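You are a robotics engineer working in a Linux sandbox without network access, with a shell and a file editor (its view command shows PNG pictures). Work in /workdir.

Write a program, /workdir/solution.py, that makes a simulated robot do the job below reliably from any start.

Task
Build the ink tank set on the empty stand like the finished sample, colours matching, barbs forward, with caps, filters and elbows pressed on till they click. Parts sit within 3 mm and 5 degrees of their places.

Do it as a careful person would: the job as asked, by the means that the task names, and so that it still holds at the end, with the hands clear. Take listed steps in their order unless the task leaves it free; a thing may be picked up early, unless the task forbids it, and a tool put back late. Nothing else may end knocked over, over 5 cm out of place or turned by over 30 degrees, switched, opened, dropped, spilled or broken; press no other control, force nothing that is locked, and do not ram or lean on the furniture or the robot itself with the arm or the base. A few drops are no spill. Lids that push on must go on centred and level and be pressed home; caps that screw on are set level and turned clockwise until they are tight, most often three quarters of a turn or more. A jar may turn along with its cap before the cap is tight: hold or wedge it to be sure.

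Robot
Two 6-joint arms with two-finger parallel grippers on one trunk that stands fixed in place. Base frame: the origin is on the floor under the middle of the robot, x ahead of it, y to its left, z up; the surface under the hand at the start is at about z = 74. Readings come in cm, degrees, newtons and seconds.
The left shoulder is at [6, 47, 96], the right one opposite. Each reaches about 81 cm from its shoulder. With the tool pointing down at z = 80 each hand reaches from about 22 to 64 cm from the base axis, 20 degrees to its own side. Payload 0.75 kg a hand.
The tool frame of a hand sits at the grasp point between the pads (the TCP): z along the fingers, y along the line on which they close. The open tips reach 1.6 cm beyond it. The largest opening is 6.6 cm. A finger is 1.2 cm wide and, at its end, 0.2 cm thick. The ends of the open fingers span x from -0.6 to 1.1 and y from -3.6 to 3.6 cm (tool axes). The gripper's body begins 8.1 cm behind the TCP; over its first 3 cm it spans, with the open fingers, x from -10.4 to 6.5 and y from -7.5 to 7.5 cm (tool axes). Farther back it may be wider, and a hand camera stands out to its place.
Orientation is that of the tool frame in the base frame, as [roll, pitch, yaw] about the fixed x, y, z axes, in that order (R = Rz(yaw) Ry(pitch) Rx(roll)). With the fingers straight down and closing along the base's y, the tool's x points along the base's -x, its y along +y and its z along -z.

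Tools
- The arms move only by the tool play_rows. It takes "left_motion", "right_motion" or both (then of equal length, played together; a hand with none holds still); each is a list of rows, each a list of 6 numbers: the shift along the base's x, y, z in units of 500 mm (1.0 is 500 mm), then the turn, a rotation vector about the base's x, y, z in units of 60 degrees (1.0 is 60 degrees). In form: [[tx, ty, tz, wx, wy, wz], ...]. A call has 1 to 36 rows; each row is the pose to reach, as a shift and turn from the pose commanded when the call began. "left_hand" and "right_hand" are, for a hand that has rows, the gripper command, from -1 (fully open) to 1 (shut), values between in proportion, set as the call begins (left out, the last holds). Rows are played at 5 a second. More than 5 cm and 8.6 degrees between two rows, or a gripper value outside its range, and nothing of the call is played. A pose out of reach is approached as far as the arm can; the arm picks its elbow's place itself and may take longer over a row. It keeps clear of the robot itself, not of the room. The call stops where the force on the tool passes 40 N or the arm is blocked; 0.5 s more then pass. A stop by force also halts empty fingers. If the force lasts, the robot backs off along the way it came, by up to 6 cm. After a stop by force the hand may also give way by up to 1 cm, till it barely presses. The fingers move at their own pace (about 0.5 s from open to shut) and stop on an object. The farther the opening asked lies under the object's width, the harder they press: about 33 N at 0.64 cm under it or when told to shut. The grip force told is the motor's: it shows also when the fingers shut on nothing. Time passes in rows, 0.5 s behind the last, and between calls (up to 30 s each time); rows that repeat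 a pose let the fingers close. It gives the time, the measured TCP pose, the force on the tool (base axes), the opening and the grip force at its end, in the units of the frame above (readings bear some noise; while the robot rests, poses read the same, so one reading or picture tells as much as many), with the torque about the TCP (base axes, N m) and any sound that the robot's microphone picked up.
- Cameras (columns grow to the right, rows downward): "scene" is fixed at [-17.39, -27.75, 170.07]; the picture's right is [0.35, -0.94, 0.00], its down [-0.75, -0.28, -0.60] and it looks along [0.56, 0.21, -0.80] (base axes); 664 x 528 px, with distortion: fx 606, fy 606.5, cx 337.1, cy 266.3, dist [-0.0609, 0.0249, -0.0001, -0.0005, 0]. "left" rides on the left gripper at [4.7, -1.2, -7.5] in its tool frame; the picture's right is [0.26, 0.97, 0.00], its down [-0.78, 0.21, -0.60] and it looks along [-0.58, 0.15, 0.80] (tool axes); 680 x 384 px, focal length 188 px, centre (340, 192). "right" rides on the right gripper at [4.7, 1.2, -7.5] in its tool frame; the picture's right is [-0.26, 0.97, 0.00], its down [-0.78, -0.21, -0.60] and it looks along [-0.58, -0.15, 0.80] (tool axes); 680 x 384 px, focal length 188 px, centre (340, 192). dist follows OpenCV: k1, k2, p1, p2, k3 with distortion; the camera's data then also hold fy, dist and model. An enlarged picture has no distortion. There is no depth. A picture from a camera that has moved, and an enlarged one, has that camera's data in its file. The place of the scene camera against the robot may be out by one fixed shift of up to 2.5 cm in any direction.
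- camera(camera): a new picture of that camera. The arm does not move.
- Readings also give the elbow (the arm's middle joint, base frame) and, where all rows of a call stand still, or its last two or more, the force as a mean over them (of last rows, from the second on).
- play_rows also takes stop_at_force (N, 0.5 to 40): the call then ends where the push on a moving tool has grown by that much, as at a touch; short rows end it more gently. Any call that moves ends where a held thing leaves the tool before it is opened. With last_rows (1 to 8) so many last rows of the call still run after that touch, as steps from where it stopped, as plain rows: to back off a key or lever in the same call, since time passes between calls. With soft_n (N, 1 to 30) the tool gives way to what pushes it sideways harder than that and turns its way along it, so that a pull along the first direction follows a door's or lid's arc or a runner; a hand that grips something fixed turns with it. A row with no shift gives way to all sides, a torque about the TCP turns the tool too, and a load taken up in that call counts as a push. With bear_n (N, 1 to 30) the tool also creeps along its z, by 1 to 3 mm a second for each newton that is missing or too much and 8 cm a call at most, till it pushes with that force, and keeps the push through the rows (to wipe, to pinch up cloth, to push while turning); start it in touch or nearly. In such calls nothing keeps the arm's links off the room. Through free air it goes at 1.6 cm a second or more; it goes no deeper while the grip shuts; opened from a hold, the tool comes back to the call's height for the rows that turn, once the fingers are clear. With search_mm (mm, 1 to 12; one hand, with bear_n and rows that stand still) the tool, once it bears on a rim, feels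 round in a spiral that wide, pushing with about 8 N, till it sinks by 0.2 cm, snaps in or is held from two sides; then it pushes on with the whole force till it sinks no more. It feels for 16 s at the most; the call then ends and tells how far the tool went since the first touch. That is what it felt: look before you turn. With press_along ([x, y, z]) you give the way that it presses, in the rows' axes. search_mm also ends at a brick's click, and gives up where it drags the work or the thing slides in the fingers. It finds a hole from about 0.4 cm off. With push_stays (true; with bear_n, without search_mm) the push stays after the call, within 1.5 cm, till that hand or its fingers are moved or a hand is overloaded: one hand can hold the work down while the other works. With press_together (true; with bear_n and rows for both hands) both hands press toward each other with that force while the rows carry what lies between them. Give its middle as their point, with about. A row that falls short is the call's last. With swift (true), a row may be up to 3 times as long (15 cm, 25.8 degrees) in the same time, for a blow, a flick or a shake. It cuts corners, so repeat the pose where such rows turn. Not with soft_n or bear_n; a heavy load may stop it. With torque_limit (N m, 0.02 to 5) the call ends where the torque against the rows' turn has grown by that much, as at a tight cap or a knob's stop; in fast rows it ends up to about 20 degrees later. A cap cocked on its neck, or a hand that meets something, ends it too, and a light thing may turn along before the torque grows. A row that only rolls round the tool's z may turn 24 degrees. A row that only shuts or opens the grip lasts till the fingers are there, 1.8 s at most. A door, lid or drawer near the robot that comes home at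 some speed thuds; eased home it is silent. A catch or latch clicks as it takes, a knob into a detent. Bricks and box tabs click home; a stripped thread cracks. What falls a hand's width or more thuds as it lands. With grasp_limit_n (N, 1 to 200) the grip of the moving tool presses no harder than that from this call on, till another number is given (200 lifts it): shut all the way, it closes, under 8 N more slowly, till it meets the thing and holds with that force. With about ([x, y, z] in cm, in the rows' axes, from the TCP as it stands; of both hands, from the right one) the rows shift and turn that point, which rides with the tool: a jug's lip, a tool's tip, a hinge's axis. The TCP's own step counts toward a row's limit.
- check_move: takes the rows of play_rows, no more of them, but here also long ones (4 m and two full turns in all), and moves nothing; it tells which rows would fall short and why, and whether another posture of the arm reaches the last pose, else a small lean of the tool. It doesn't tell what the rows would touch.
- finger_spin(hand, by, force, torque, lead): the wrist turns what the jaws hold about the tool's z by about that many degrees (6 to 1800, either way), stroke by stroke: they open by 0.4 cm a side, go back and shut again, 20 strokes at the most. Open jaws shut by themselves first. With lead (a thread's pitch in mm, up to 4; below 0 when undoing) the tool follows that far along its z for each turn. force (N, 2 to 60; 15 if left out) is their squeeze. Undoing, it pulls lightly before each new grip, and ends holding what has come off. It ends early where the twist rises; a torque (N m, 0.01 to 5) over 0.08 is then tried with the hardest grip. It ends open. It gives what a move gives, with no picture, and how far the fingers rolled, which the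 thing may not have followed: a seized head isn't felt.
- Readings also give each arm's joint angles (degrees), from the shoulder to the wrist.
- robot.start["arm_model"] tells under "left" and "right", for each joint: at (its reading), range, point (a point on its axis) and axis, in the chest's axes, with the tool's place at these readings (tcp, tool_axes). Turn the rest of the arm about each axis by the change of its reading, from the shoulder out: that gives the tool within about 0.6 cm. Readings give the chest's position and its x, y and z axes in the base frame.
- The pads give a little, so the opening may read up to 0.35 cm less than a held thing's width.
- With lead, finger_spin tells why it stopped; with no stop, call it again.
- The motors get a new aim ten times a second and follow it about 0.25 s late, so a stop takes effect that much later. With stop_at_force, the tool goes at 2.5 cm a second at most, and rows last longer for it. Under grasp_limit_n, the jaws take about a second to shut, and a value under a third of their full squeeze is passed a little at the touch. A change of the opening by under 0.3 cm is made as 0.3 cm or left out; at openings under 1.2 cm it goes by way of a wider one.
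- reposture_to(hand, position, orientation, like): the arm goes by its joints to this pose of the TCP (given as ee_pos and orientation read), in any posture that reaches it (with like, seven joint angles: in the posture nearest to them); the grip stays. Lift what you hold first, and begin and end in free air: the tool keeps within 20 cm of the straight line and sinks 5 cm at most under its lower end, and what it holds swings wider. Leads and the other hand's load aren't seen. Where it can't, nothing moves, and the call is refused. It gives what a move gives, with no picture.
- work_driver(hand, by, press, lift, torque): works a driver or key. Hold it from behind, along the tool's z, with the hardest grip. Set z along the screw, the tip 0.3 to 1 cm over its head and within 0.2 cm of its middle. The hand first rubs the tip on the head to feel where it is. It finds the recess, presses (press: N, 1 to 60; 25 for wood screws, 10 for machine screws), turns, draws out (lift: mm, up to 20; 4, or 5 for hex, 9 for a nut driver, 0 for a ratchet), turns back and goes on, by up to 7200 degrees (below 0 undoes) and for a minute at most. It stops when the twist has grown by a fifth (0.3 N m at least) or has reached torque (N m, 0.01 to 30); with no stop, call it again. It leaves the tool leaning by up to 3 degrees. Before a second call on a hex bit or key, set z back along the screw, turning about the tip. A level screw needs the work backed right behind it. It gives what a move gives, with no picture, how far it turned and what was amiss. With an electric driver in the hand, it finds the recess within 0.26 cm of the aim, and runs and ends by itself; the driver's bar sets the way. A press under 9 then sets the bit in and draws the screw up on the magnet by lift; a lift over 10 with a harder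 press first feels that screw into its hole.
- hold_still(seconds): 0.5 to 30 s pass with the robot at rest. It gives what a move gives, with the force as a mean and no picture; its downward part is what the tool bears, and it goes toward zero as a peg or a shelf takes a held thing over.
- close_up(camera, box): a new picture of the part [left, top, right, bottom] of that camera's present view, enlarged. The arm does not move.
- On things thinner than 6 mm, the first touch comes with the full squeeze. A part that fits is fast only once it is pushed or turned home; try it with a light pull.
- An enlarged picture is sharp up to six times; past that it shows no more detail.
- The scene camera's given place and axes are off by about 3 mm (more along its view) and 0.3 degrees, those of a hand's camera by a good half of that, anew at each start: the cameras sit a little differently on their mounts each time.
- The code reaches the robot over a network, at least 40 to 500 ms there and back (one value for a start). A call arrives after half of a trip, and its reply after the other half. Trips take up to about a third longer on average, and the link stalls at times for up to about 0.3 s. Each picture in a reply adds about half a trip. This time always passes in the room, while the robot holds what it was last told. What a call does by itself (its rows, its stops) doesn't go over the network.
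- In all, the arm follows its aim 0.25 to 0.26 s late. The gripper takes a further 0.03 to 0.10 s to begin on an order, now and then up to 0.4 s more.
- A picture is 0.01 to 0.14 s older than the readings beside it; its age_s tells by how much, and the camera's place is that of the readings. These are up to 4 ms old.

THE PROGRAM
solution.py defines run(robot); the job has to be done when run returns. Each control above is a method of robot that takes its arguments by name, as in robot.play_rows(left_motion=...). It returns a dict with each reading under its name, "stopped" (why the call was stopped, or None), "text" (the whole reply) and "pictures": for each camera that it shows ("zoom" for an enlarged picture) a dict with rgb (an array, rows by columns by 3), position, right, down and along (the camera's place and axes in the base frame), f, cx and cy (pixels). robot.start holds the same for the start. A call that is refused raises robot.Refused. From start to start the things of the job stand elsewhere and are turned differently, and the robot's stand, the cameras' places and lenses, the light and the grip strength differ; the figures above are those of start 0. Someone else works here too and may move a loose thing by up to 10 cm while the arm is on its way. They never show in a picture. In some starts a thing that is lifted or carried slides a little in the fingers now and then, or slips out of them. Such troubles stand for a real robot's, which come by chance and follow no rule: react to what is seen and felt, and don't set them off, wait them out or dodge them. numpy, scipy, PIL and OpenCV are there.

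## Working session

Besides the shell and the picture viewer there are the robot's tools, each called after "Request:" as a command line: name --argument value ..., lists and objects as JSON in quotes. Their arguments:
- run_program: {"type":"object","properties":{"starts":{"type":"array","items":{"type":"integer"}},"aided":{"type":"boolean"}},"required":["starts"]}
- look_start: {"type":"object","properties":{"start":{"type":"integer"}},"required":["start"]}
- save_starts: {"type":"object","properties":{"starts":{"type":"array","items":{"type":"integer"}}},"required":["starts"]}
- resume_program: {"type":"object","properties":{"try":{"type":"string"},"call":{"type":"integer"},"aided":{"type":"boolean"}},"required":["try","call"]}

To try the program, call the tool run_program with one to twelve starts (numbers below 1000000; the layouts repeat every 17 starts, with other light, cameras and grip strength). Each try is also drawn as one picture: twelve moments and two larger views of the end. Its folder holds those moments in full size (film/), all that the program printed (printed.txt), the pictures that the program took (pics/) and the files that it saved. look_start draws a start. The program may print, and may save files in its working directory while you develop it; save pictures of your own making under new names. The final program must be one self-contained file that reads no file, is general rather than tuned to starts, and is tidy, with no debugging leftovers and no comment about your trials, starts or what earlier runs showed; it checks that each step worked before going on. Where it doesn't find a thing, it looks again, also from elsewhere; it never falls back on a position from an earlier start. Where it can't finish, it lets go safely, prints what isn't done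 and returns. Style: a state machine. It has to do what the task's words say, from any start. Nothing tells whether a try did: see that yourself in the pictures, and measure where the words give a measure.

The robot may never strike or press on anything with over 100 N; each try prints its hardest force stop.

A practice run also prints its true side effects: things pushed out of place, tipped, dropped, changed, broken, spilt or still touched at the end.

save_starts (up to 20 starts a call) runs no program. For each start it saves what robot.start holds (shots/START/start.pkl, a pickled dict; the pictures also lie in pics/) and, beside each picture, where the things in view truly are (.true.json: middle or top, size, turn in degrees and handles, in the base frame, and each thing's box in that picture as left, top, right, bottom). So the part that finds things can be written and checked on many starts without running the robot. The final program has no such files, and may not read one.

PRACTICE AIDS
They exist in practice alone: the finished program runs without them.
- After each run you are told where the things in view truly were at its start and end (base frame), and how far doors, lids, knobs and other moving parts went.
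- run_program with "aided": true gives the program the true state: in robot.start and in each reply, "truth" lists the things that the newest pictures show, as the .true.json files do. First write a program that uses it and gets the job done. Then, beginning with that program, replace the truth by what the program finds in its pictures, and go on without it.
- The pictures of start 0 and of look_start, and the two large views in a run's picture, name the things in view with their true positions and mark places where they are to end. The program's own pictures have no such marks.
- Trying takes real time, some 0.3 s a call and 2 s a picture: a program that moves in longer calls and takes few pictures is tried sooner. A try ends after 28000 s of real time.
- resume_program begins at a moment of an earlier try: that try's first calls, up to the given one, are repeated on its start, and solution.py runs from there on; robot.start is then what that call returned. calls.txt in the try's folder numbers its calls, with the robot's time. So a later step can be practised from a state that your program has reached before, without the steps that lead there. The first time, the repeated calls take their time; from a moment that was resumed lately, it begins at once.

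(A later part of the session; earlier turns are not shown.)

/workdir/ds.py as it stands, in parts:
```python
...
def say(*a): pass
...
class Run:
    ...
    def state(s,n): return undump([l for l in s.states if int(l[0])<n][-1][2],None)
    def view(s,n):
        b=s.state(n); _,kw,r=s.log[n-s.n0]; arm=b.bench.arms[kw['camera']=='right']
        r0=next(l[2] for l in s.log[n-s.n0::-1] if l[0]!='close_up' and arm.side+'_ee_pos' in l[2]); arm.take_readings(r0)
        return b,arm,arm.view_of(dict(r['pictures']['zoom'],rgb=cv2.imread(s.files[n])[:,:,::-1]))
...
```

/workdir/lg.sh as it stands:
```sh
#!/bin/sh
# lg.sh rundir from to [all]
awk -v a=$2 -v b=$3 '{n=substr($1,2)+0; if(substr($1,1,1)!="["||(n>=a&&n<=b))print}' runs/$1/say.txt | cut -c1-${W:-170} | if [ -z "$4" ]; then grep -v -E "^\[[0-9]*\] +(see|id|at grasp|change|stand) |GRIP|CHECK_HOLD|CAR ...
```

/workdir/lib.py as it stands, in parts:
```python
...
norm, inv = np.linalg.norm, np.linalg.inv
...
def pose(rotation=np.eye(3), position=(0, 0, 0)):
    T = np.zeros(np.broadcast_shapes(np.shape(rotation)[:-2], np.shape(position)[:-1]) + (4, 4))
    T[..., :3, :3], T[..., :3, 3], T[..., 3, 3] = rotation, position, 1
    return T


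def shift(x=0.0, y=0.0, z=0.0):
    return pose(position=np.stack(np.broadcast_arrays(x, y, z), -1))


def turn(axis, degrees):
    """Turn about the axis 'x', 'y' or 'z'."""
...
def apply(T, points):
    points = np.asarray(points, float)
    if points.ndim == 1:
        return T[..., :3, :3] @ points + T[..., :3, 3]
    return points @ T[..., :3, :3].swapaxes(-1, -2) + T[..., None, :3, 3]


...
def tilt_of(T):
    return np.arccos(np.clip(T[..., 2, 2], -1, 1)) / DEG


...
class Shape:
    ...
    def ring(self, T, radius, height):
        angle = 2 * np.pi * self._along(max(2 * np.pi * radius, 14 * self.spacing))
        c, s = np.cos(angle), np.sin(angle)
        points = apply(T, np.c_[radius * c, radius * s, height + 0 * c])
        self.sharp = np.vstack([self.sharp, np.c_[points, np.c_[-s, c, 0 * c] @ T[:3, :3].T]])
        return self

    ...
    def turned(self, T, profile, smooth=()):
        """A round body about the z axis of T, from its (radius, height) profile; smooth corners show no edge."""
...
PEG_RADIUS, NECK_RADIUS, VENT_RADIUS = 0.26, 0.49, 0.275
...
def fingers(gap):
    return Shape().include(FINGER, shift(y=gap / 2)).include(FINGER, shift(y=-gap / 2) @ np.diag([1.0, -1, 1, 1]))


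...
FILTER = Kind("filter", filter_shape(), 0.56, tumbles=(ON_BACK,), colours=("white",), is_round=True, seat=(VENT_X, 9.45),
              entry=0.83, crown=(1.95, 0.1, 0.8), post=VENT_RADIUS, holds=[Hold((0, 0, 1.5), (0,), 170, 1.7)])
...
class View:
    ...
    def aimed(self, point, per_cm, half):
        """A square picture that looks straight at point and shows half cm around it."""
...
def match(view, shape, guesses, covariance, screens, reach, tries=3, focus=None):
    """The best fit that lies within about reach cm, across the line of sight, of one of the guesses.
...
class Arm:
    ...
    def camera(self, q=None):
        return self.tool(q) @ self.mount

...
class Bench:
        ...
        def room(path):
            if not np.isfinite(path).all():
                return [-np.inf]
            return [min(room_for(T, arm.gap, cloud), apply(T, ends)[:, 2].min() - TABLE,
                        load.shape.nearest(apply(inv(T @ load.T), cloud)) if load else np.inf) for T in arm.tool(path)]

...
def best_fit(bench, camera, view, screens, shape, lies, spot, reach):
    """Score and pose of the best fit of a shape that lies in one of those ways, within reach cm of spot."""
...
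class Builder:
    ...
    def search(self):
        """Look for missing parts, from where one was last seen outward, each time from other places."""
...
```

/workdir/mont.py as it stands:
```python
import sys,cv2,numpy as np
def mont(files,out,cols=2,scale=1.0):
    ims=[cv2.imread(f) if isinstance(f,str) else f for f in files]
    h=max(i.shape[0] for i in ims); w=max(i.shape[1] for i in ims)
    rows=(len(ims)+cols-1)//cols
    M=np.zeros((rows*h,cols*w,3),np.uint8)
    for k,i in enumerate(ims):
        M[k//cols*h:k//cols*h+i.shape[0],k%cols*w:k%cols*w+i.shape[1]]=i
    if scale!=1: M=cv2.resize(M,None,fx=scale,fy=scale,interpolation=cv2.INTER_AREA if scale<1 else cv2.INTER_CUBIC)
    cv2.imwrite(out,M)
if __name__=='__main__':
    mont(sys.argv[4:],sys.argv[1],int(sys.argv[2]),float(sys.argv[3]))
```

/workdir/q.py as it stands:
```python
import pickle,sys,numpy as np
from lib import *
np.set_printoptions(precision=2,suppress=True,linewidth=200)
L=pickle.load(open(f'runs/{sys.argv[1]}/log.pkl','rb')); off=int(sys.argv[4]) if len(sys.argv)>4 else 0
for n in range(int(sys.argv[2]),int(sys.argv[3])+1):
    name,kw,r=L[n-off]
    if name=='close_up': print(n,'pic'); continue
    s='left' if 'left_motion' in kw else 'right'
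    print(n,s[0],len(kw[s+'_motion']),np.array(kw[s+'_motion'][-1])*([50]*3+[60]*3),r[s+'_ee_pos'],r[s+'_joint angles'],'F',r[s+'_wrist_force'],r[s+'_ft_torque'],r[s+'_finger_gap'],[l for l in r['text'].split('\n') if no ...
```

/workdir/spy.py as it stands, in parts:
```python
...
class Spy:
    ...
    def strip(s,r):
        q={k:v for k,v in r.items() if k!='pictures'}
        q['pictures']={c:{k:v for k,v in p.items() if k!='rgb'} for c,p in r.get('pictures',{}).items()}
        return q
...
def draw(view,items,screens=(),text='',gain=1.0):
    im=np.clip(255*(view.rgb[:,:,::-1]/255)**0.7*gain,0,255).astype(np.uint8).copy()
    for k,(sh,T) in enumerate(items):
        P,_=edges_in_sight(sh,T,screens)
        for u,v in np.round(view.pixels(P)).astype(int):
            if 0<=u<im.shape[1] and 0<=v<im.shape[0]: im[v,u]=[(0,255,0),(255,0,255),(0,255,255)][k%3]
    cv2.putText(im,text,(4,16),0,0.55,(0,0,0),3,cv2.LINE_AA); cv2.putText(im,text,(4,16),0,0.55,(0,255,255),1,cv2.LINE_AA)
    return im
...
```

View /tmp/m.png

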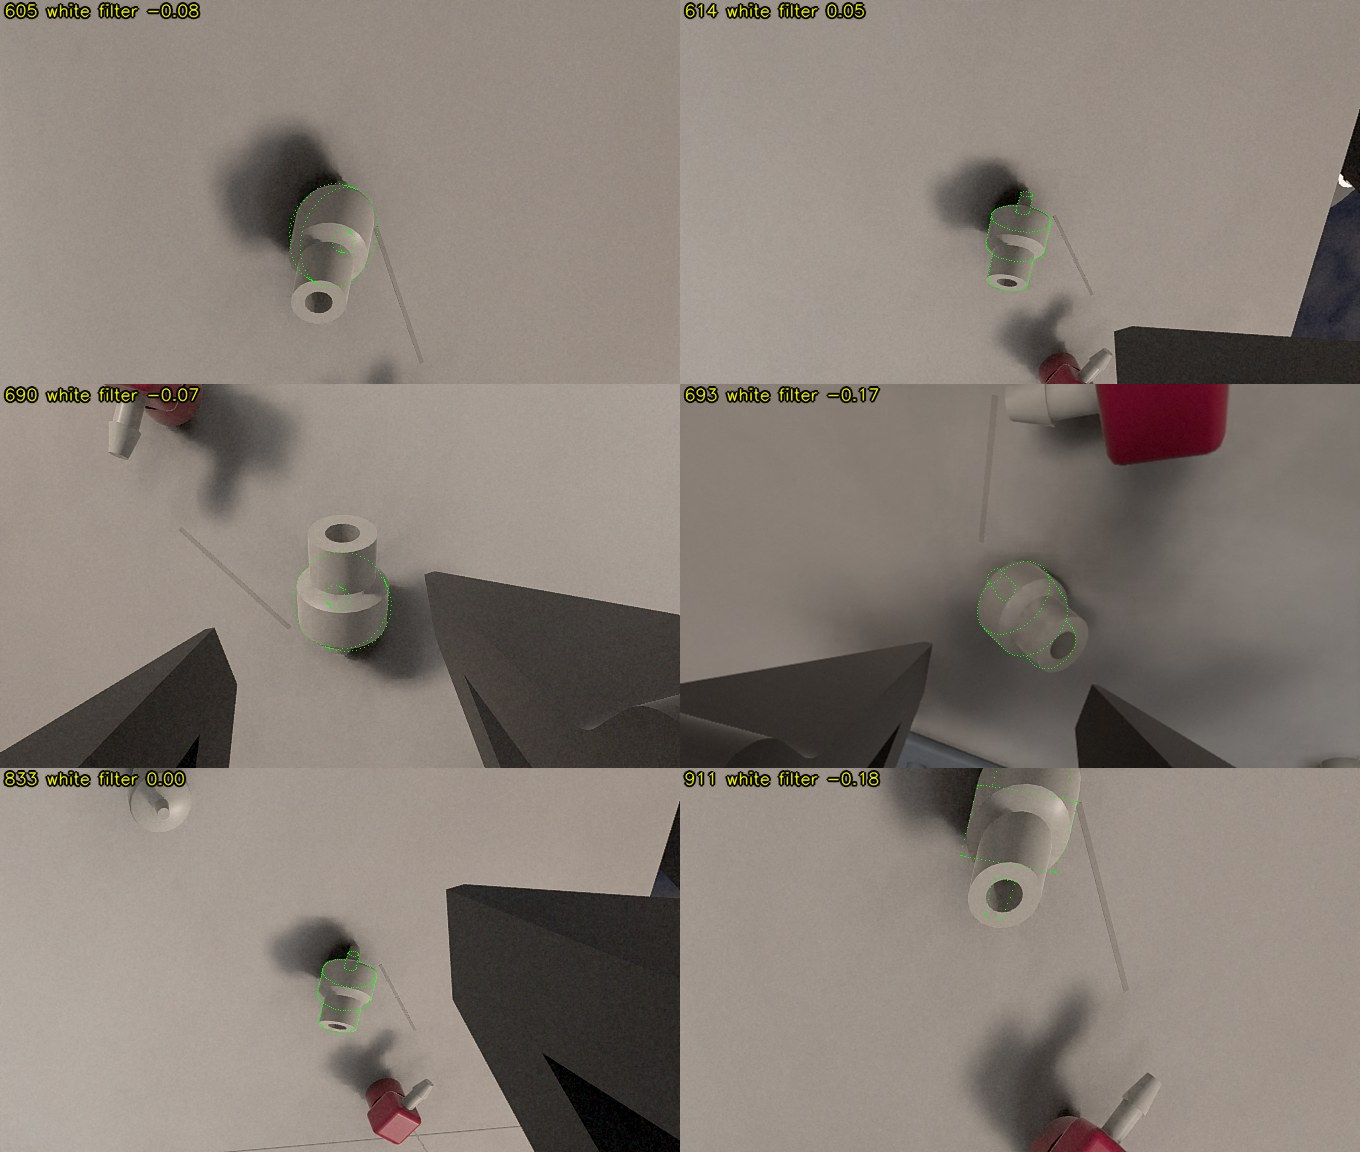

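```bash
cd /workdir; for s in 41 42 43 48 50; do grep PARTS runs/024_start$s/say.txt | cut -c1-330; done; W=200 ./lg.sh 024_start42 470 530 all | grep -v " id " | cut -c1-200
```

```text
[138] PARTS 17 bla-cap 0.15 bla-elb 0.20 bla-tan 0.09 blu-cap 0.21 blu-elb 0.11 blu-tan 0.13 gre-peg 0.19 gre-pla 0.16 red-cap 0.14 red-elb 0.20 red-tan 0.17 whi-fil 0.19 whi-fil 0.21 whi-fil 0.22 whi-fil 0.25 yel-cap 0.22 yel-elb 0.17
[141] PARTS 17 bla-cap 0.16 bla-elb 0.19 bla-tan 0.15 blu-cap 0.17 blu-elb 0.15 gre-peg 0.24 gre-pla 0.23 red-cap 0.26 red-elb 0.18 red-tan 0.18 whi-fil 0.24 whi-fil 0.25 whi-fil 0.27 whi-fil 0.32 yel-cap 0.24 yel-elb 0.25 yel-tan 0.20
[137] PARTS 17 bla-cap 0.24 bla-elb 0.16 bla-tan 0.11 blu-cap 0.21 blu-elb 0.21 blu-tan 0.22 gre-peg 0.08 gre-pla 0.04 red-cap 0.17 red-elb 0.20 red-tan 0.21 whi-fil 0.22 whi-fil 0.22 whi-fil 0.24 whi-fil 0.25 yel-cap 0.17 yel-elb 0.19
[116] PARTS 17 bla-elb 0.23 bla-tan 0.24 blu-cap 0.21 blu-elb 0.28 blu-tan 0.21 gre-peg 0.23 gre-pla 0.24 red-cap 0.26 red-elb 0.29 red-tan 0.18 whi-fil 0.13 whi-fil 0.29 whi-fil 0.29 whi-fil 0.31 yel-cap 0.25 yel-elb 0.26 yel-tan 0.23
[127] PARTS 17 bla-cap 0.24 bla-elb 0.19 bla-tan 0.13 blu-cap 0.24 blu-elb 0.23 gre-peg 0.20 gre-pla 0.19 red-cap 0.19 red-elb 0.22 red-tan 0.11 whi-fil 0.20 whi-fil 0.22 whi-fil 0.26 whi-fil 0.27 yel-cap 0.20 yel-elb 0.22 yel-tan 0.14
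[471]   settle 0.9 0.7 1.6 0.2
[471]   over [ 1.8 -1.5 28.3 -1.1 -0.4  0.3] F[ 1.4 -0.4 -1. ]
[471] INSERT black tank t=1211 cpu=714
[472]   sunk [-0.   0.6 19.9 -0.6  0.   0. ] F[-1.9  1.4  5.3]
[473]   sunk [-0.2  0.7 14.4 -0.3 -0.   0.2] F[0.3 0.6 1.5]
[474]   lowered [ 0.   0.4  1.1 -0.7 -0.2  0.2] F[ 1.3 -1.   1.8]
[474] PRESS black tank t=1217 cpu=714
[475]   pushed 5 [-0.3 -0.1 -1.1 -0.1 -0.1  0.1] [ 4.5 -3.3  2.4]
[477]   see held 0.87 n291 s0.1 [-0.1 -0.   0.1  0.  -0.1 -0. ]
[477]   sits [-0.2  0.2 -0.1 -0.8 -0.4  0.3] F[ 4.  -4.5  0.4]
[479] INSPECT black tank t=1224 cpu=714
[480]   see set 0.84 n605 s1.6 [-0.2  0.3 -1.3 -0.2 -0.4  0.3]
[481]   see tank 0.88 n314 s1.2 [-0.1  0.3 -0.7  0.1  0.1 -0. ]
[481]   PLACED black tank [-0.15  0.35 -0.72  0.11  0.1  -0.03]
[481] CHOOSE black tank t=1224 cpu=714
[481] SEARCH black tank t=1224 cpu=714
[489] CHOOSE black tank t=1234 cpu=721
[489] LOCATE blue tank t=1234 cpu=721
[489]   plan blue tank 4.2 30 | l1.0 [30.  6.] h-24 l14 c0.8 > [50.  4.] h-91 l15 c0.9
[492]   change [ 2.28 -7.43 -4.07 -1.32 -0.61 -0.43]
[492] GRIP blue tank t=1251 cpu=723
[494]   see tank 0.88 n379 s1.0 [-0.2 -0.2  0.2  0.  -0.   0. ]
[497]   gap 0.91 0.97 [-1.03  0.45 -0.85 -0.11  0.12  0.23]
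[498] CHECK_HOLD blue tank t=1262 cpu=723
[499]   see held 0.89 n330 s2.0 [-0.1  0.2  0.4 -0.1 -0.   0.1]
[499] CARRY blue tank t=1262 cpu=723
[499]   plan blue tank 2.6 2 | l1.0 [30.  5.] h-24 l15 c0.0 > [50.  4.] h-91 l15 c0.1
[500] ALIGN blue tank t=1267 cpu=724
[501]   see held 0.59 n149 s1.3 [-15.9  -2.1   1.1   0.3 -25.7  -0.7]
[501] SETBACK blue tank it has moved in the fingers
[501] CHECK_HOLD blue tank t=1267 cpu=724
[502]   see held 0.60 n138 s1.3 [-0.8  2.1  2.3 -1.1 -0.2 -0.3]
[502] CARRY blue tank t=1267 cpu=725
[502]   plan blue tank 6.7 50 | l1.0 [49. -2.] h-92 l19 c0.0 > [30.  1.] h-90 l11 c0.0 | l1.0 [30.  1.] h-90 l15 c0.8 > [50.  4.] h-91 l15 c0.9
[503] SET_DOWN blue tank t=1275 cpu=726
[504]   see held 0.58 n187 s2.3 [  2.   -3.  -17.2   2.    0.6   2. ]
[504] SETBACK blue tank it has moved in the fingers
[504] CHECK_HOLD blue tank t=1275 cpu=727
[505]   see held 0.60 n190 s1.1 [ 0.3 -0.2  1.3 -0.4 -0.1  1.1]
[505] CARRY blue tank t=1275 cpu=727
[505]   plan blue tank 6.7 50 | l1.0 [29.  3.] h-89 l16 c0.0 > [30.  1.] h-88 l11 c0.0 | l1.0 [30.  1.] h-90 l15 c0.8 > [50.  4.] h-91 l15 c0.9
[506] SET_DOWN blue tank t=1278 cpu=728
[507]   see held 0.60 n192 s0.4 [ 0.3  0.1 -0.4 -0.1 -0.1  0.3]
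[510]   down [-2.47 -3.03  5.6  -0.67 -0.2  -0.21] [ 0.3 -3.3  9.9]
[514]   see tank 0.33 n249 s2.5 [ 3.9 -3.1  3.5 -0.   0.1  5.2]
[514] SETBACK blue tank it has not stayed put
[514] CHOOSE blue tank t=1289 cpu=729
[514] SEARCH blue tank t=1289 cpu=729
[523] CHOOSE blue tank t=1298 cpu=737
[523] LOCATE blue tank t=1298 cpu=737
[523]   plan blue tank 9.9 116 | r5.2 [30.  7.] h91 l35 c1.8 > [30. 13.] h-60 l55 c1.3 | l1.0 [30. 13.] h-150 l20 c0.9 > [50.  4.] h-1 l20 c0.9
[525]   change [-0.47 -0.26  3.51 -0.19  0.97  0.  ]
[525] GRIP blue tank t=1314 cpu=741
[527]   see tank 0.84 n396 s0.6 [-0.5 -1.  -0.2 -0.1 -0.1 -0.1]
[530]   gap 5.14 5.2 [-1.01  1.51  0.74  0.55 -0.14  0.46]
```

```bash
cd /workdir && R=runs/024_start42 && python3 mont.py /tmp/m.png 2 1 $R/d0499_*.jpg $R/d0501_*.jpg $R/d0502_*.jpg $R/d0504_*.jpg $R/d0507_*.jpg $R/d0514_*.jpg; python3 q.py 024_start42 497 513 2>&1 | cut -c1-200 | head -30
```

```text
497 l 1 [-0.11  0.02  0.4  -0.46 -0.36 -0.19] [30.0, 4.4, 84.08] [65.2, 28.4, 0.0, 94.4, -15.9, 46.5, 52.1] F [0.3, -0.7, -0.3] [0.06, -0.01, 0.01] 0.91 []
498 l 5 [ 0.04 -0.34  2.36 -1.   -0.22  0.22] [29.95, 4.4, 85.34] [65.2, 27.3, 0.0, 93.5, -15.1, 48.7, 51.5] F [0.9, -0.5, -4.8] [-0.11, -0.04, -0.05] 0.91 []
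499 pic
500 l 19 [ 18.94   2.18   1.19   3.6    3.04 -65.51] [48.68, 3.86, 91.55] [41.3, 48.7, 0.0, 42.7, 12.5, 76.9, -49.9] F [7.6, -12.3, 22.3] [0.13, 0.01, -0.08] 0.89 []
501 pic
502 pic
503 l 16 [-19.4   -3.37  -5.05  29.7   -0.6    1.75] [29.58, 2.51, 83.39] [64.5, 49.8, 0.0, 56.2, -6.3, 89.5, -20.9] F [0.7, -2.5, 5.3] [0.22, -0.03, -0.01] 0.89 []
504 pic
505 pic
506 l 4 [ 0.2  -2.86  3.31 -7.1  -5.53  0.5 ] [29.71, 0.31, 84.59] [66.1, 48.9, 0.0, 55.0, -7.9, 86.0, -17.7] F [0.1, -2.6, -3.8] [0.09, 0.1, -0.01] 0.89 []
507 pic
508 l 5 [-0.49  0.82 -3.58  2.02  2.07  0.72] [29.34, 0.31, 83.4] [66.2, 49.0, 0.0, 57.0, -7.2, 83.5, -17.1] F [0.7, -2.5, 5.6] [0.26, -0.09, -0.02] 0.89 []
509 l 4 [-0.02  0.05 -0.22  0.23  0.1   0.  ] [29.18, 0.17, 83.22] [66.3, 49.0, 0.0, 57.3, -7.1, 82.9, -17.1] F [-2.9, 1.3, 6.5] [-0.09, -0.26, -0.12] 0.91 []
510 l 4 [-0.06  0.12 -0.49  0.5   0.22 -0.  ] [29.21, 0.17, 83.22] [66.3, 49.0, 0.0, 57.3, -7.2, 82.9, -17.1] F [0.3, -3.3, 9.9] [0.29, -0.22, -0.04] 0.91 []
511 l 2 [-0.   -0.68  1.74 -2.11 -1.11 -0.47] [29.22, 0.12, 83.19] [66.4, 49.0, 0.0, 57.3, -7.2, 82.7, -17.1] F [1.1, -2.5, 2.6] [0.1, -0.13, -0.01] 0.89 []
512 l 1 [ 0.01 -0.05 -0.03 -0.11 -0.1  -0.09] [29.22, 0.12, 83.18] [66.4, 49.0, 0.0, 57.4, -7.2, 82.6, -17.1] F [2.4, -4.0, 0.3] [0.1, 0.06, 0.0] 2.4 []
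513 l 7 [-0.08 -0.3   4.94 -1.12 -0.28  0.14] [29.21, 0.09, 86.93] [66.4, 46.9, 0.0, 54.0, -7.1, 88.3, -17.7] F [1.7, -1.4, -3.1] [-0.14, -0.13, 0.0] 2.4 []
```

View /tmp/m.png

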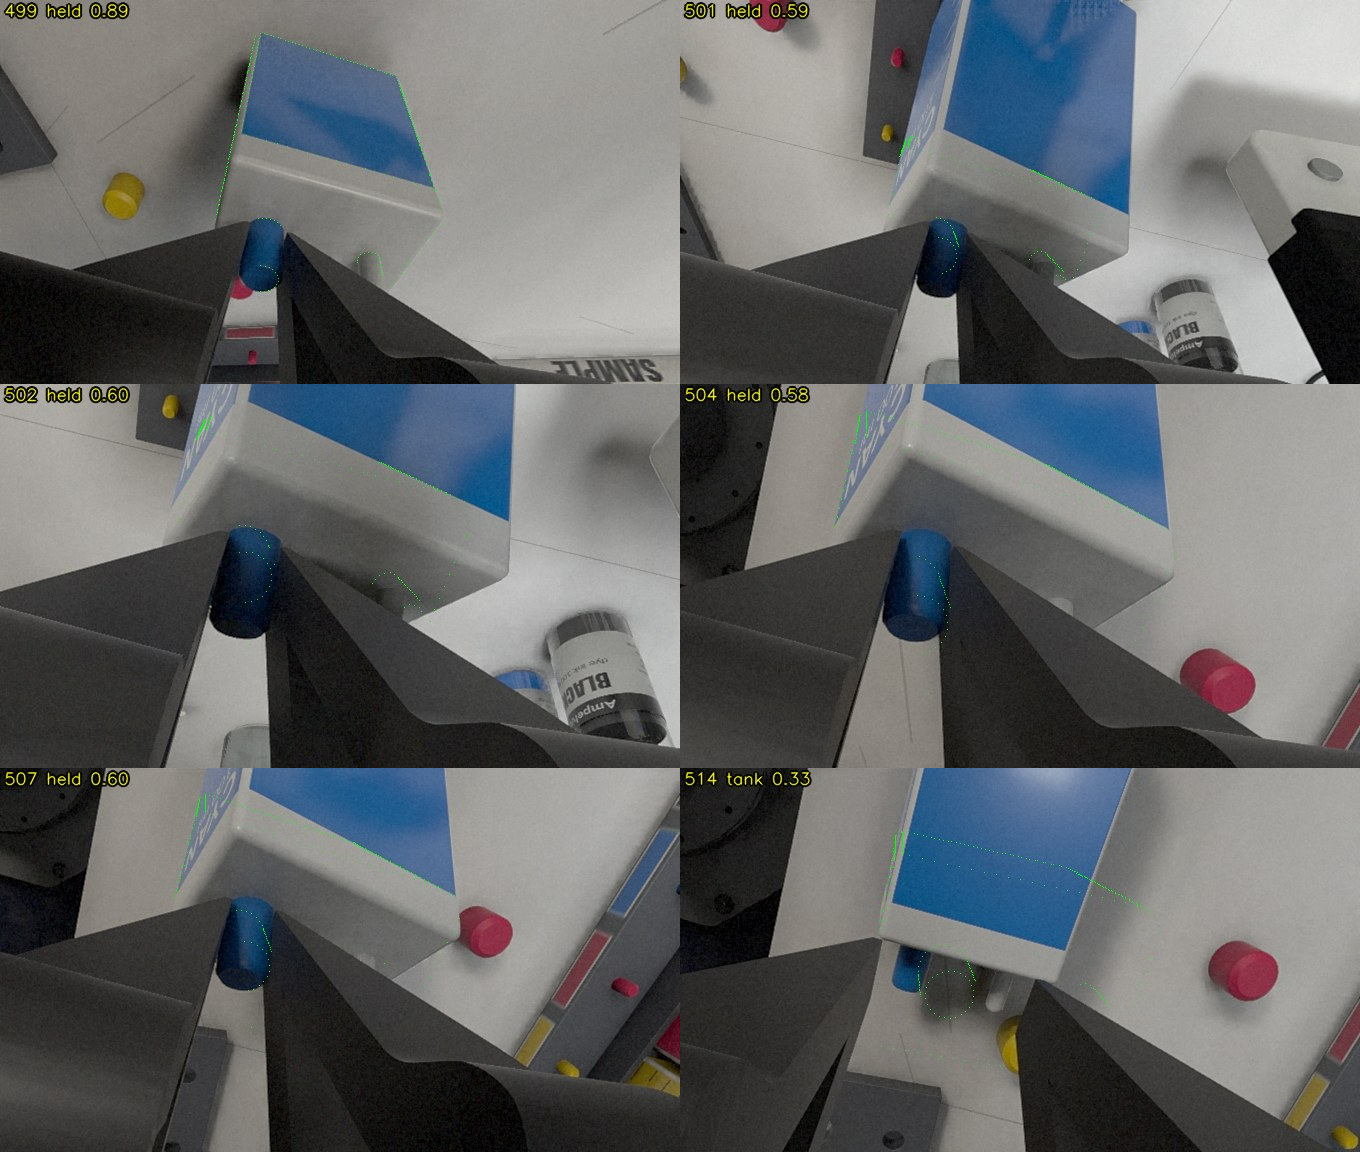

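```bash
cd /workdir && cat > t31.py <<'EOF'
from ds import *
import sys
for s,nm in ((41,'yellow square'),(42,'blue square'),(43,'yellow square'),(50,'blue square'),(48,'black filler')):
    R=Run(f'024_start{s}'); t=next(t for t in R.log[0][2]['truth'] if t['name'].startswith(nm)); b=R.state(150)
    c=np.array(t['centre'])-b.bench.room[:3,3]; print(s,nm,c)
    for l in open(R.d+'/say.txt'):
        m=re.match(r'\[(\d+)\]\s+id \[(.*?)\]',l)
        if m and int(m[1])<490 and norm(np.array(m[2].split(),float)[:2]-c[:2])<(7 if 'square' in nm else 3) and ('square' not in nm or re.search('tank|plate|board',l)): print('  ',l.strip()[:120])
EOF
python3 t31.py
```

```text
41 yellow square [-11.26  49.35   4.8 ]
   [228]   id [-10.8  49.2   4.7] yellow tank 0.10 t0; yellow tank -0.16 t90;
   [298]   id [-10.8  49.1   4.7] yellow tank 0.18 t0; black tank -0.21 t1;
42 blue square [-19.08   3.74   4.8 ]
   [55]   id [-19.8   2.8   4.5] black tank -0.08 t0; black tank -0.09 t0;
   [144]   id [-19.9   2.9   4.5] black tank 0.04 t0; black tank 0.04 t0;
   [145]   id [-19.9   2.9   4.5] black tank 0.04 t0; black tank 0.04 t0;
   [146]   id [-19.9   2.8   4.5] black tank 0.04 t0; black tank 0.04 t0;
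   [273]   id [-19.9   3.3   4.8] black tank 0.16 t0; black tank -0.09 t0;
   [485]   id [-19.9   3.8   5.1] blue tank 0.22 t1; black tank -0.14 t1;
43 yellow square [-19.36  29.9    4.8 ]
   [39]   id [-19.4  30.    4.5] black tank 0.18 t0; black tank 0.17 t0;
   [180]   id [-19.4  30.2   4.7] yellow tank 0.19 t0; black tank -0.18 t0;
   [246]   id [-19.4  30.1   4.7] yellow tank 0.24 t0; black tank -0.03 t0;
50 blue square [-15.82  39.67   4.8 ]
   [37]   id [-15.3  39.6   4.6] black tank 0.17 t0; black tank -0.11 t0;
   [197]   id [-15.3  39.7   4.8] blue tank 0.06 t0; black tank -0.26 t0;
   [263]   id [-15.2  39.7   4.9] blue tank 0.06 t0; black tank -0.34 t0;
48 black filler [ -9.71 -48.82   0.8 ]
   [81]   id [-10.1 -46.3   1.5] white filter -0.28 t90; white filter -0.30 t0;
   [108]   id [ -9.4 -48.3   0.1] white filter 0.22 t10; black cap 0.15 t0;
   [110]   id [ -9.2 -48.2   0.1] white filter 0.19 t10; black cap 0.16 t0;
   [114]   id [ -9.4 -47.6   1.5] white filter -0.24 t90; white filter -0.27 t0;
   [175]   id [ -9.3 -48.6   1.1] black cap 0.18 t0; white filter 0.07 t0;
   [177]   id [ -8.7 -49.5   0.9] black cap -0.31 t90; black elbow -0.37 t90;
   [480]   id [ -9.5 -48.4   0.8] black cap 0.08 t1; white filter -0.03 t1;
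```

```bash
cd /workdir && R=runs/024_start; ls ${R}41/d00[23]*_scan.jpg; W=120 ./lg.sh 024_start41 30 45 all | grep -v stand; python3 mont.py /tmp/m.png 2 1 ${R}42/d0055_id.jpg ${R}42/d0144_id.jpg ${R}42/d0273_id.jpg ${R}43/d0039_id.jpg ${R}50/d0037_id.jpg ${R}50/d0197_id.jpg ${R}48/d0108_id.jpg $(ls ${R}41/d00[23]*_scan.jpg | head -1)
```

```text
runs/024_start41/d0036_scan.jpg
[34] SURVEY  t=68 cpu=22
[37]   id [-8.6 41.3  4.6] red tank 0.17 t0; black tank -0.01 t0;
[38]   id [-11.1  49.2   1.1] yellow elbow -0.11 t0; yellow elbow -0.12 t90;
[39]   id [-11.   46.8   1.1] yellow elbow -0.10 t0; yellow elbow -0.12 t90;
[40]   id [-11.5  49.7   0.7] yellow cap -0.04 t90; yellow elbow -0.12 t90;
[41]   id [-11.5  49.7   0.6] yellow cap -0.06 t90; yellow elbow -0.10 t90;
[42]   id [-8.1 38.7  1.3] white filter -0.39 t0; white filter -0.40 t90;
[43]   id [-7.9 35.2  0.9] white filter -0.14 t91; black elbow -0.28 t90;
```

View /tmp/m.png

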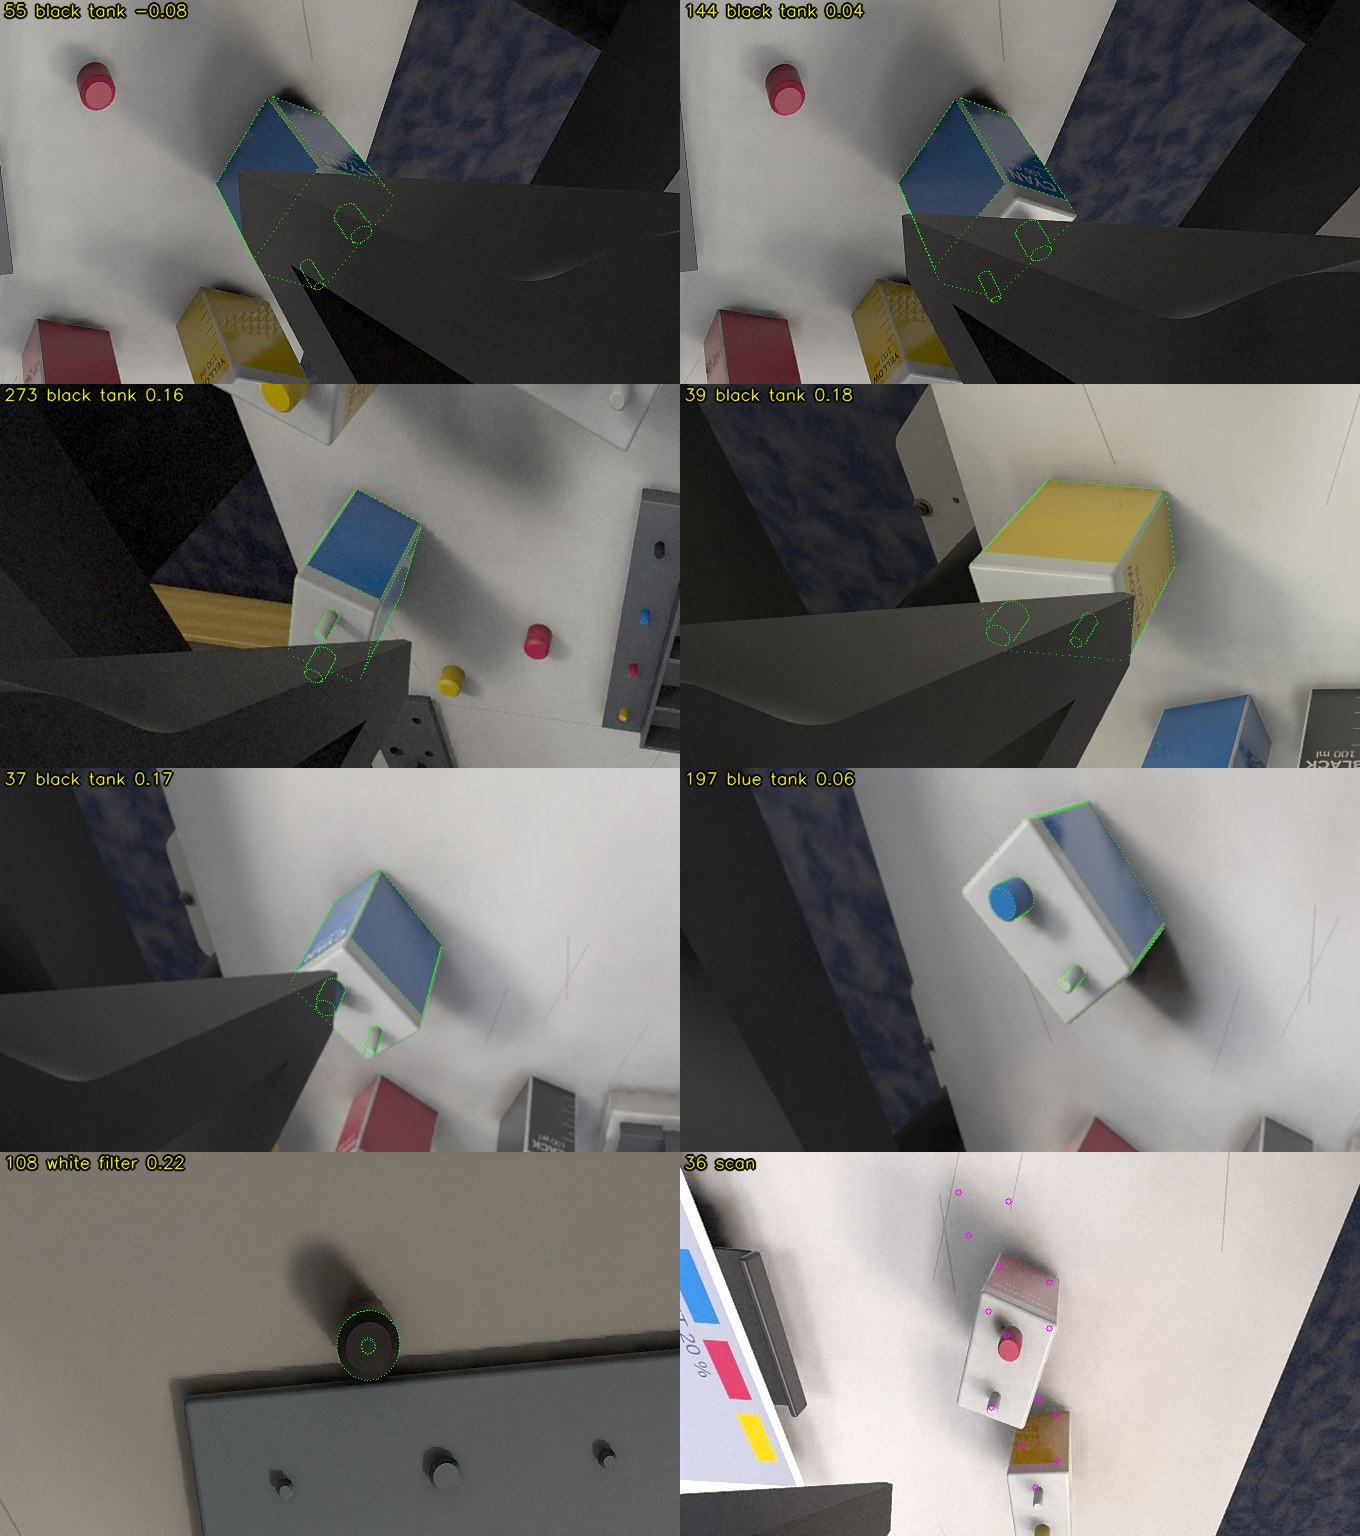

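```bash
cd /workdir
cat > t32.py <<'EOF'
from ds import *
R=Run('024_start52'); ims=[]
def fshape(h0,h1,h2,h3):
    s=Shape(0.08).turned(pose(),[(0.594,0),(0.594,h0)]).turned(pose(),[(0.594,h0),(0.834,h1),(0.834,h2),(0.195,h3)],[0,3])
    return s.turned(pose(),[(0.195,h3),(0.162,2.566)]).ring(pose(),VENT_RADIUS+0.03,0)
for n in (605,690,693,911):
    b,arm,v=R.view(n); bench=b.bench
    print([ (t['name'],t['centre'],t['tilt'],t['yaw']) for t in R.log[n-R.n0][2].get('truth',[])][:3])
    sh=FILTER.shape
    T=turn('y',134); rest=shift(z=-apply(T,sh.vertices)[:,2].min())@T
    lies=turn('z',np.arange(0,360,20))@rest
    cam=arm.camera(v.q); scr=[(fingers(v.gap),inv(arm.mount),.12)]
    sc,T=best_fit(bench,cam,v,scr,sh,lies,np.array([39.6,-13.9,75]),2); print(n,sc,tilt_of(T))
    a=v.aimed(apply(inv(cam)@T,sh.middle),130,1.9); ims.append(draw(a,[(sh,inv(cam)@T)],scr,str(n)))
cv2.imwrite('/tmp/m.png',np.vstack([np.hstack(ims[:2]),np.hstack(ims[2:])]))
EOF
python3 t32.py
```

```text
[('tank cover plate', [55.2, 3.1, 83.7], 0, -89.0), ('black square tank', [55.2, 9.1, 79.4], 0, -89.0), ('blue square tank', [55.3, 5.1, 79.4], 0, -89.0)]
605 0.769427807667737 133.5954253602399
[('tank cover plate', [55.2, 3.1, 83.7], 0, -89.0), ('black square tank', [55.2, 9.1, 79.4], 0, -89.0), ('blue square tank', [55.3, 5.1, 79.4], 0, -89.0)]
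690 0.7817123455189057 133.5286519662322
[('tank cover plate', [55.2, 3.1, 83.7], 0, -89.0), ('black square tank', [55.2, 9.1, 79.4], 0, -89.0), ('blue square tank', [55.3, 5.1, 79.4], 0, -89.0)]
693 0.7552938381527946 133.09707514305995
[('tank cover plate', [55.3, 3.0, 83.7], 0, -90.0), ('black square tank', [55.2, 9.1, 79.4], 0, -89.0), ('blue square tank', [55.3, 5.1, 79.4], 0, -89.0)]
911 0.7820270785317049 132.86039677298092
```

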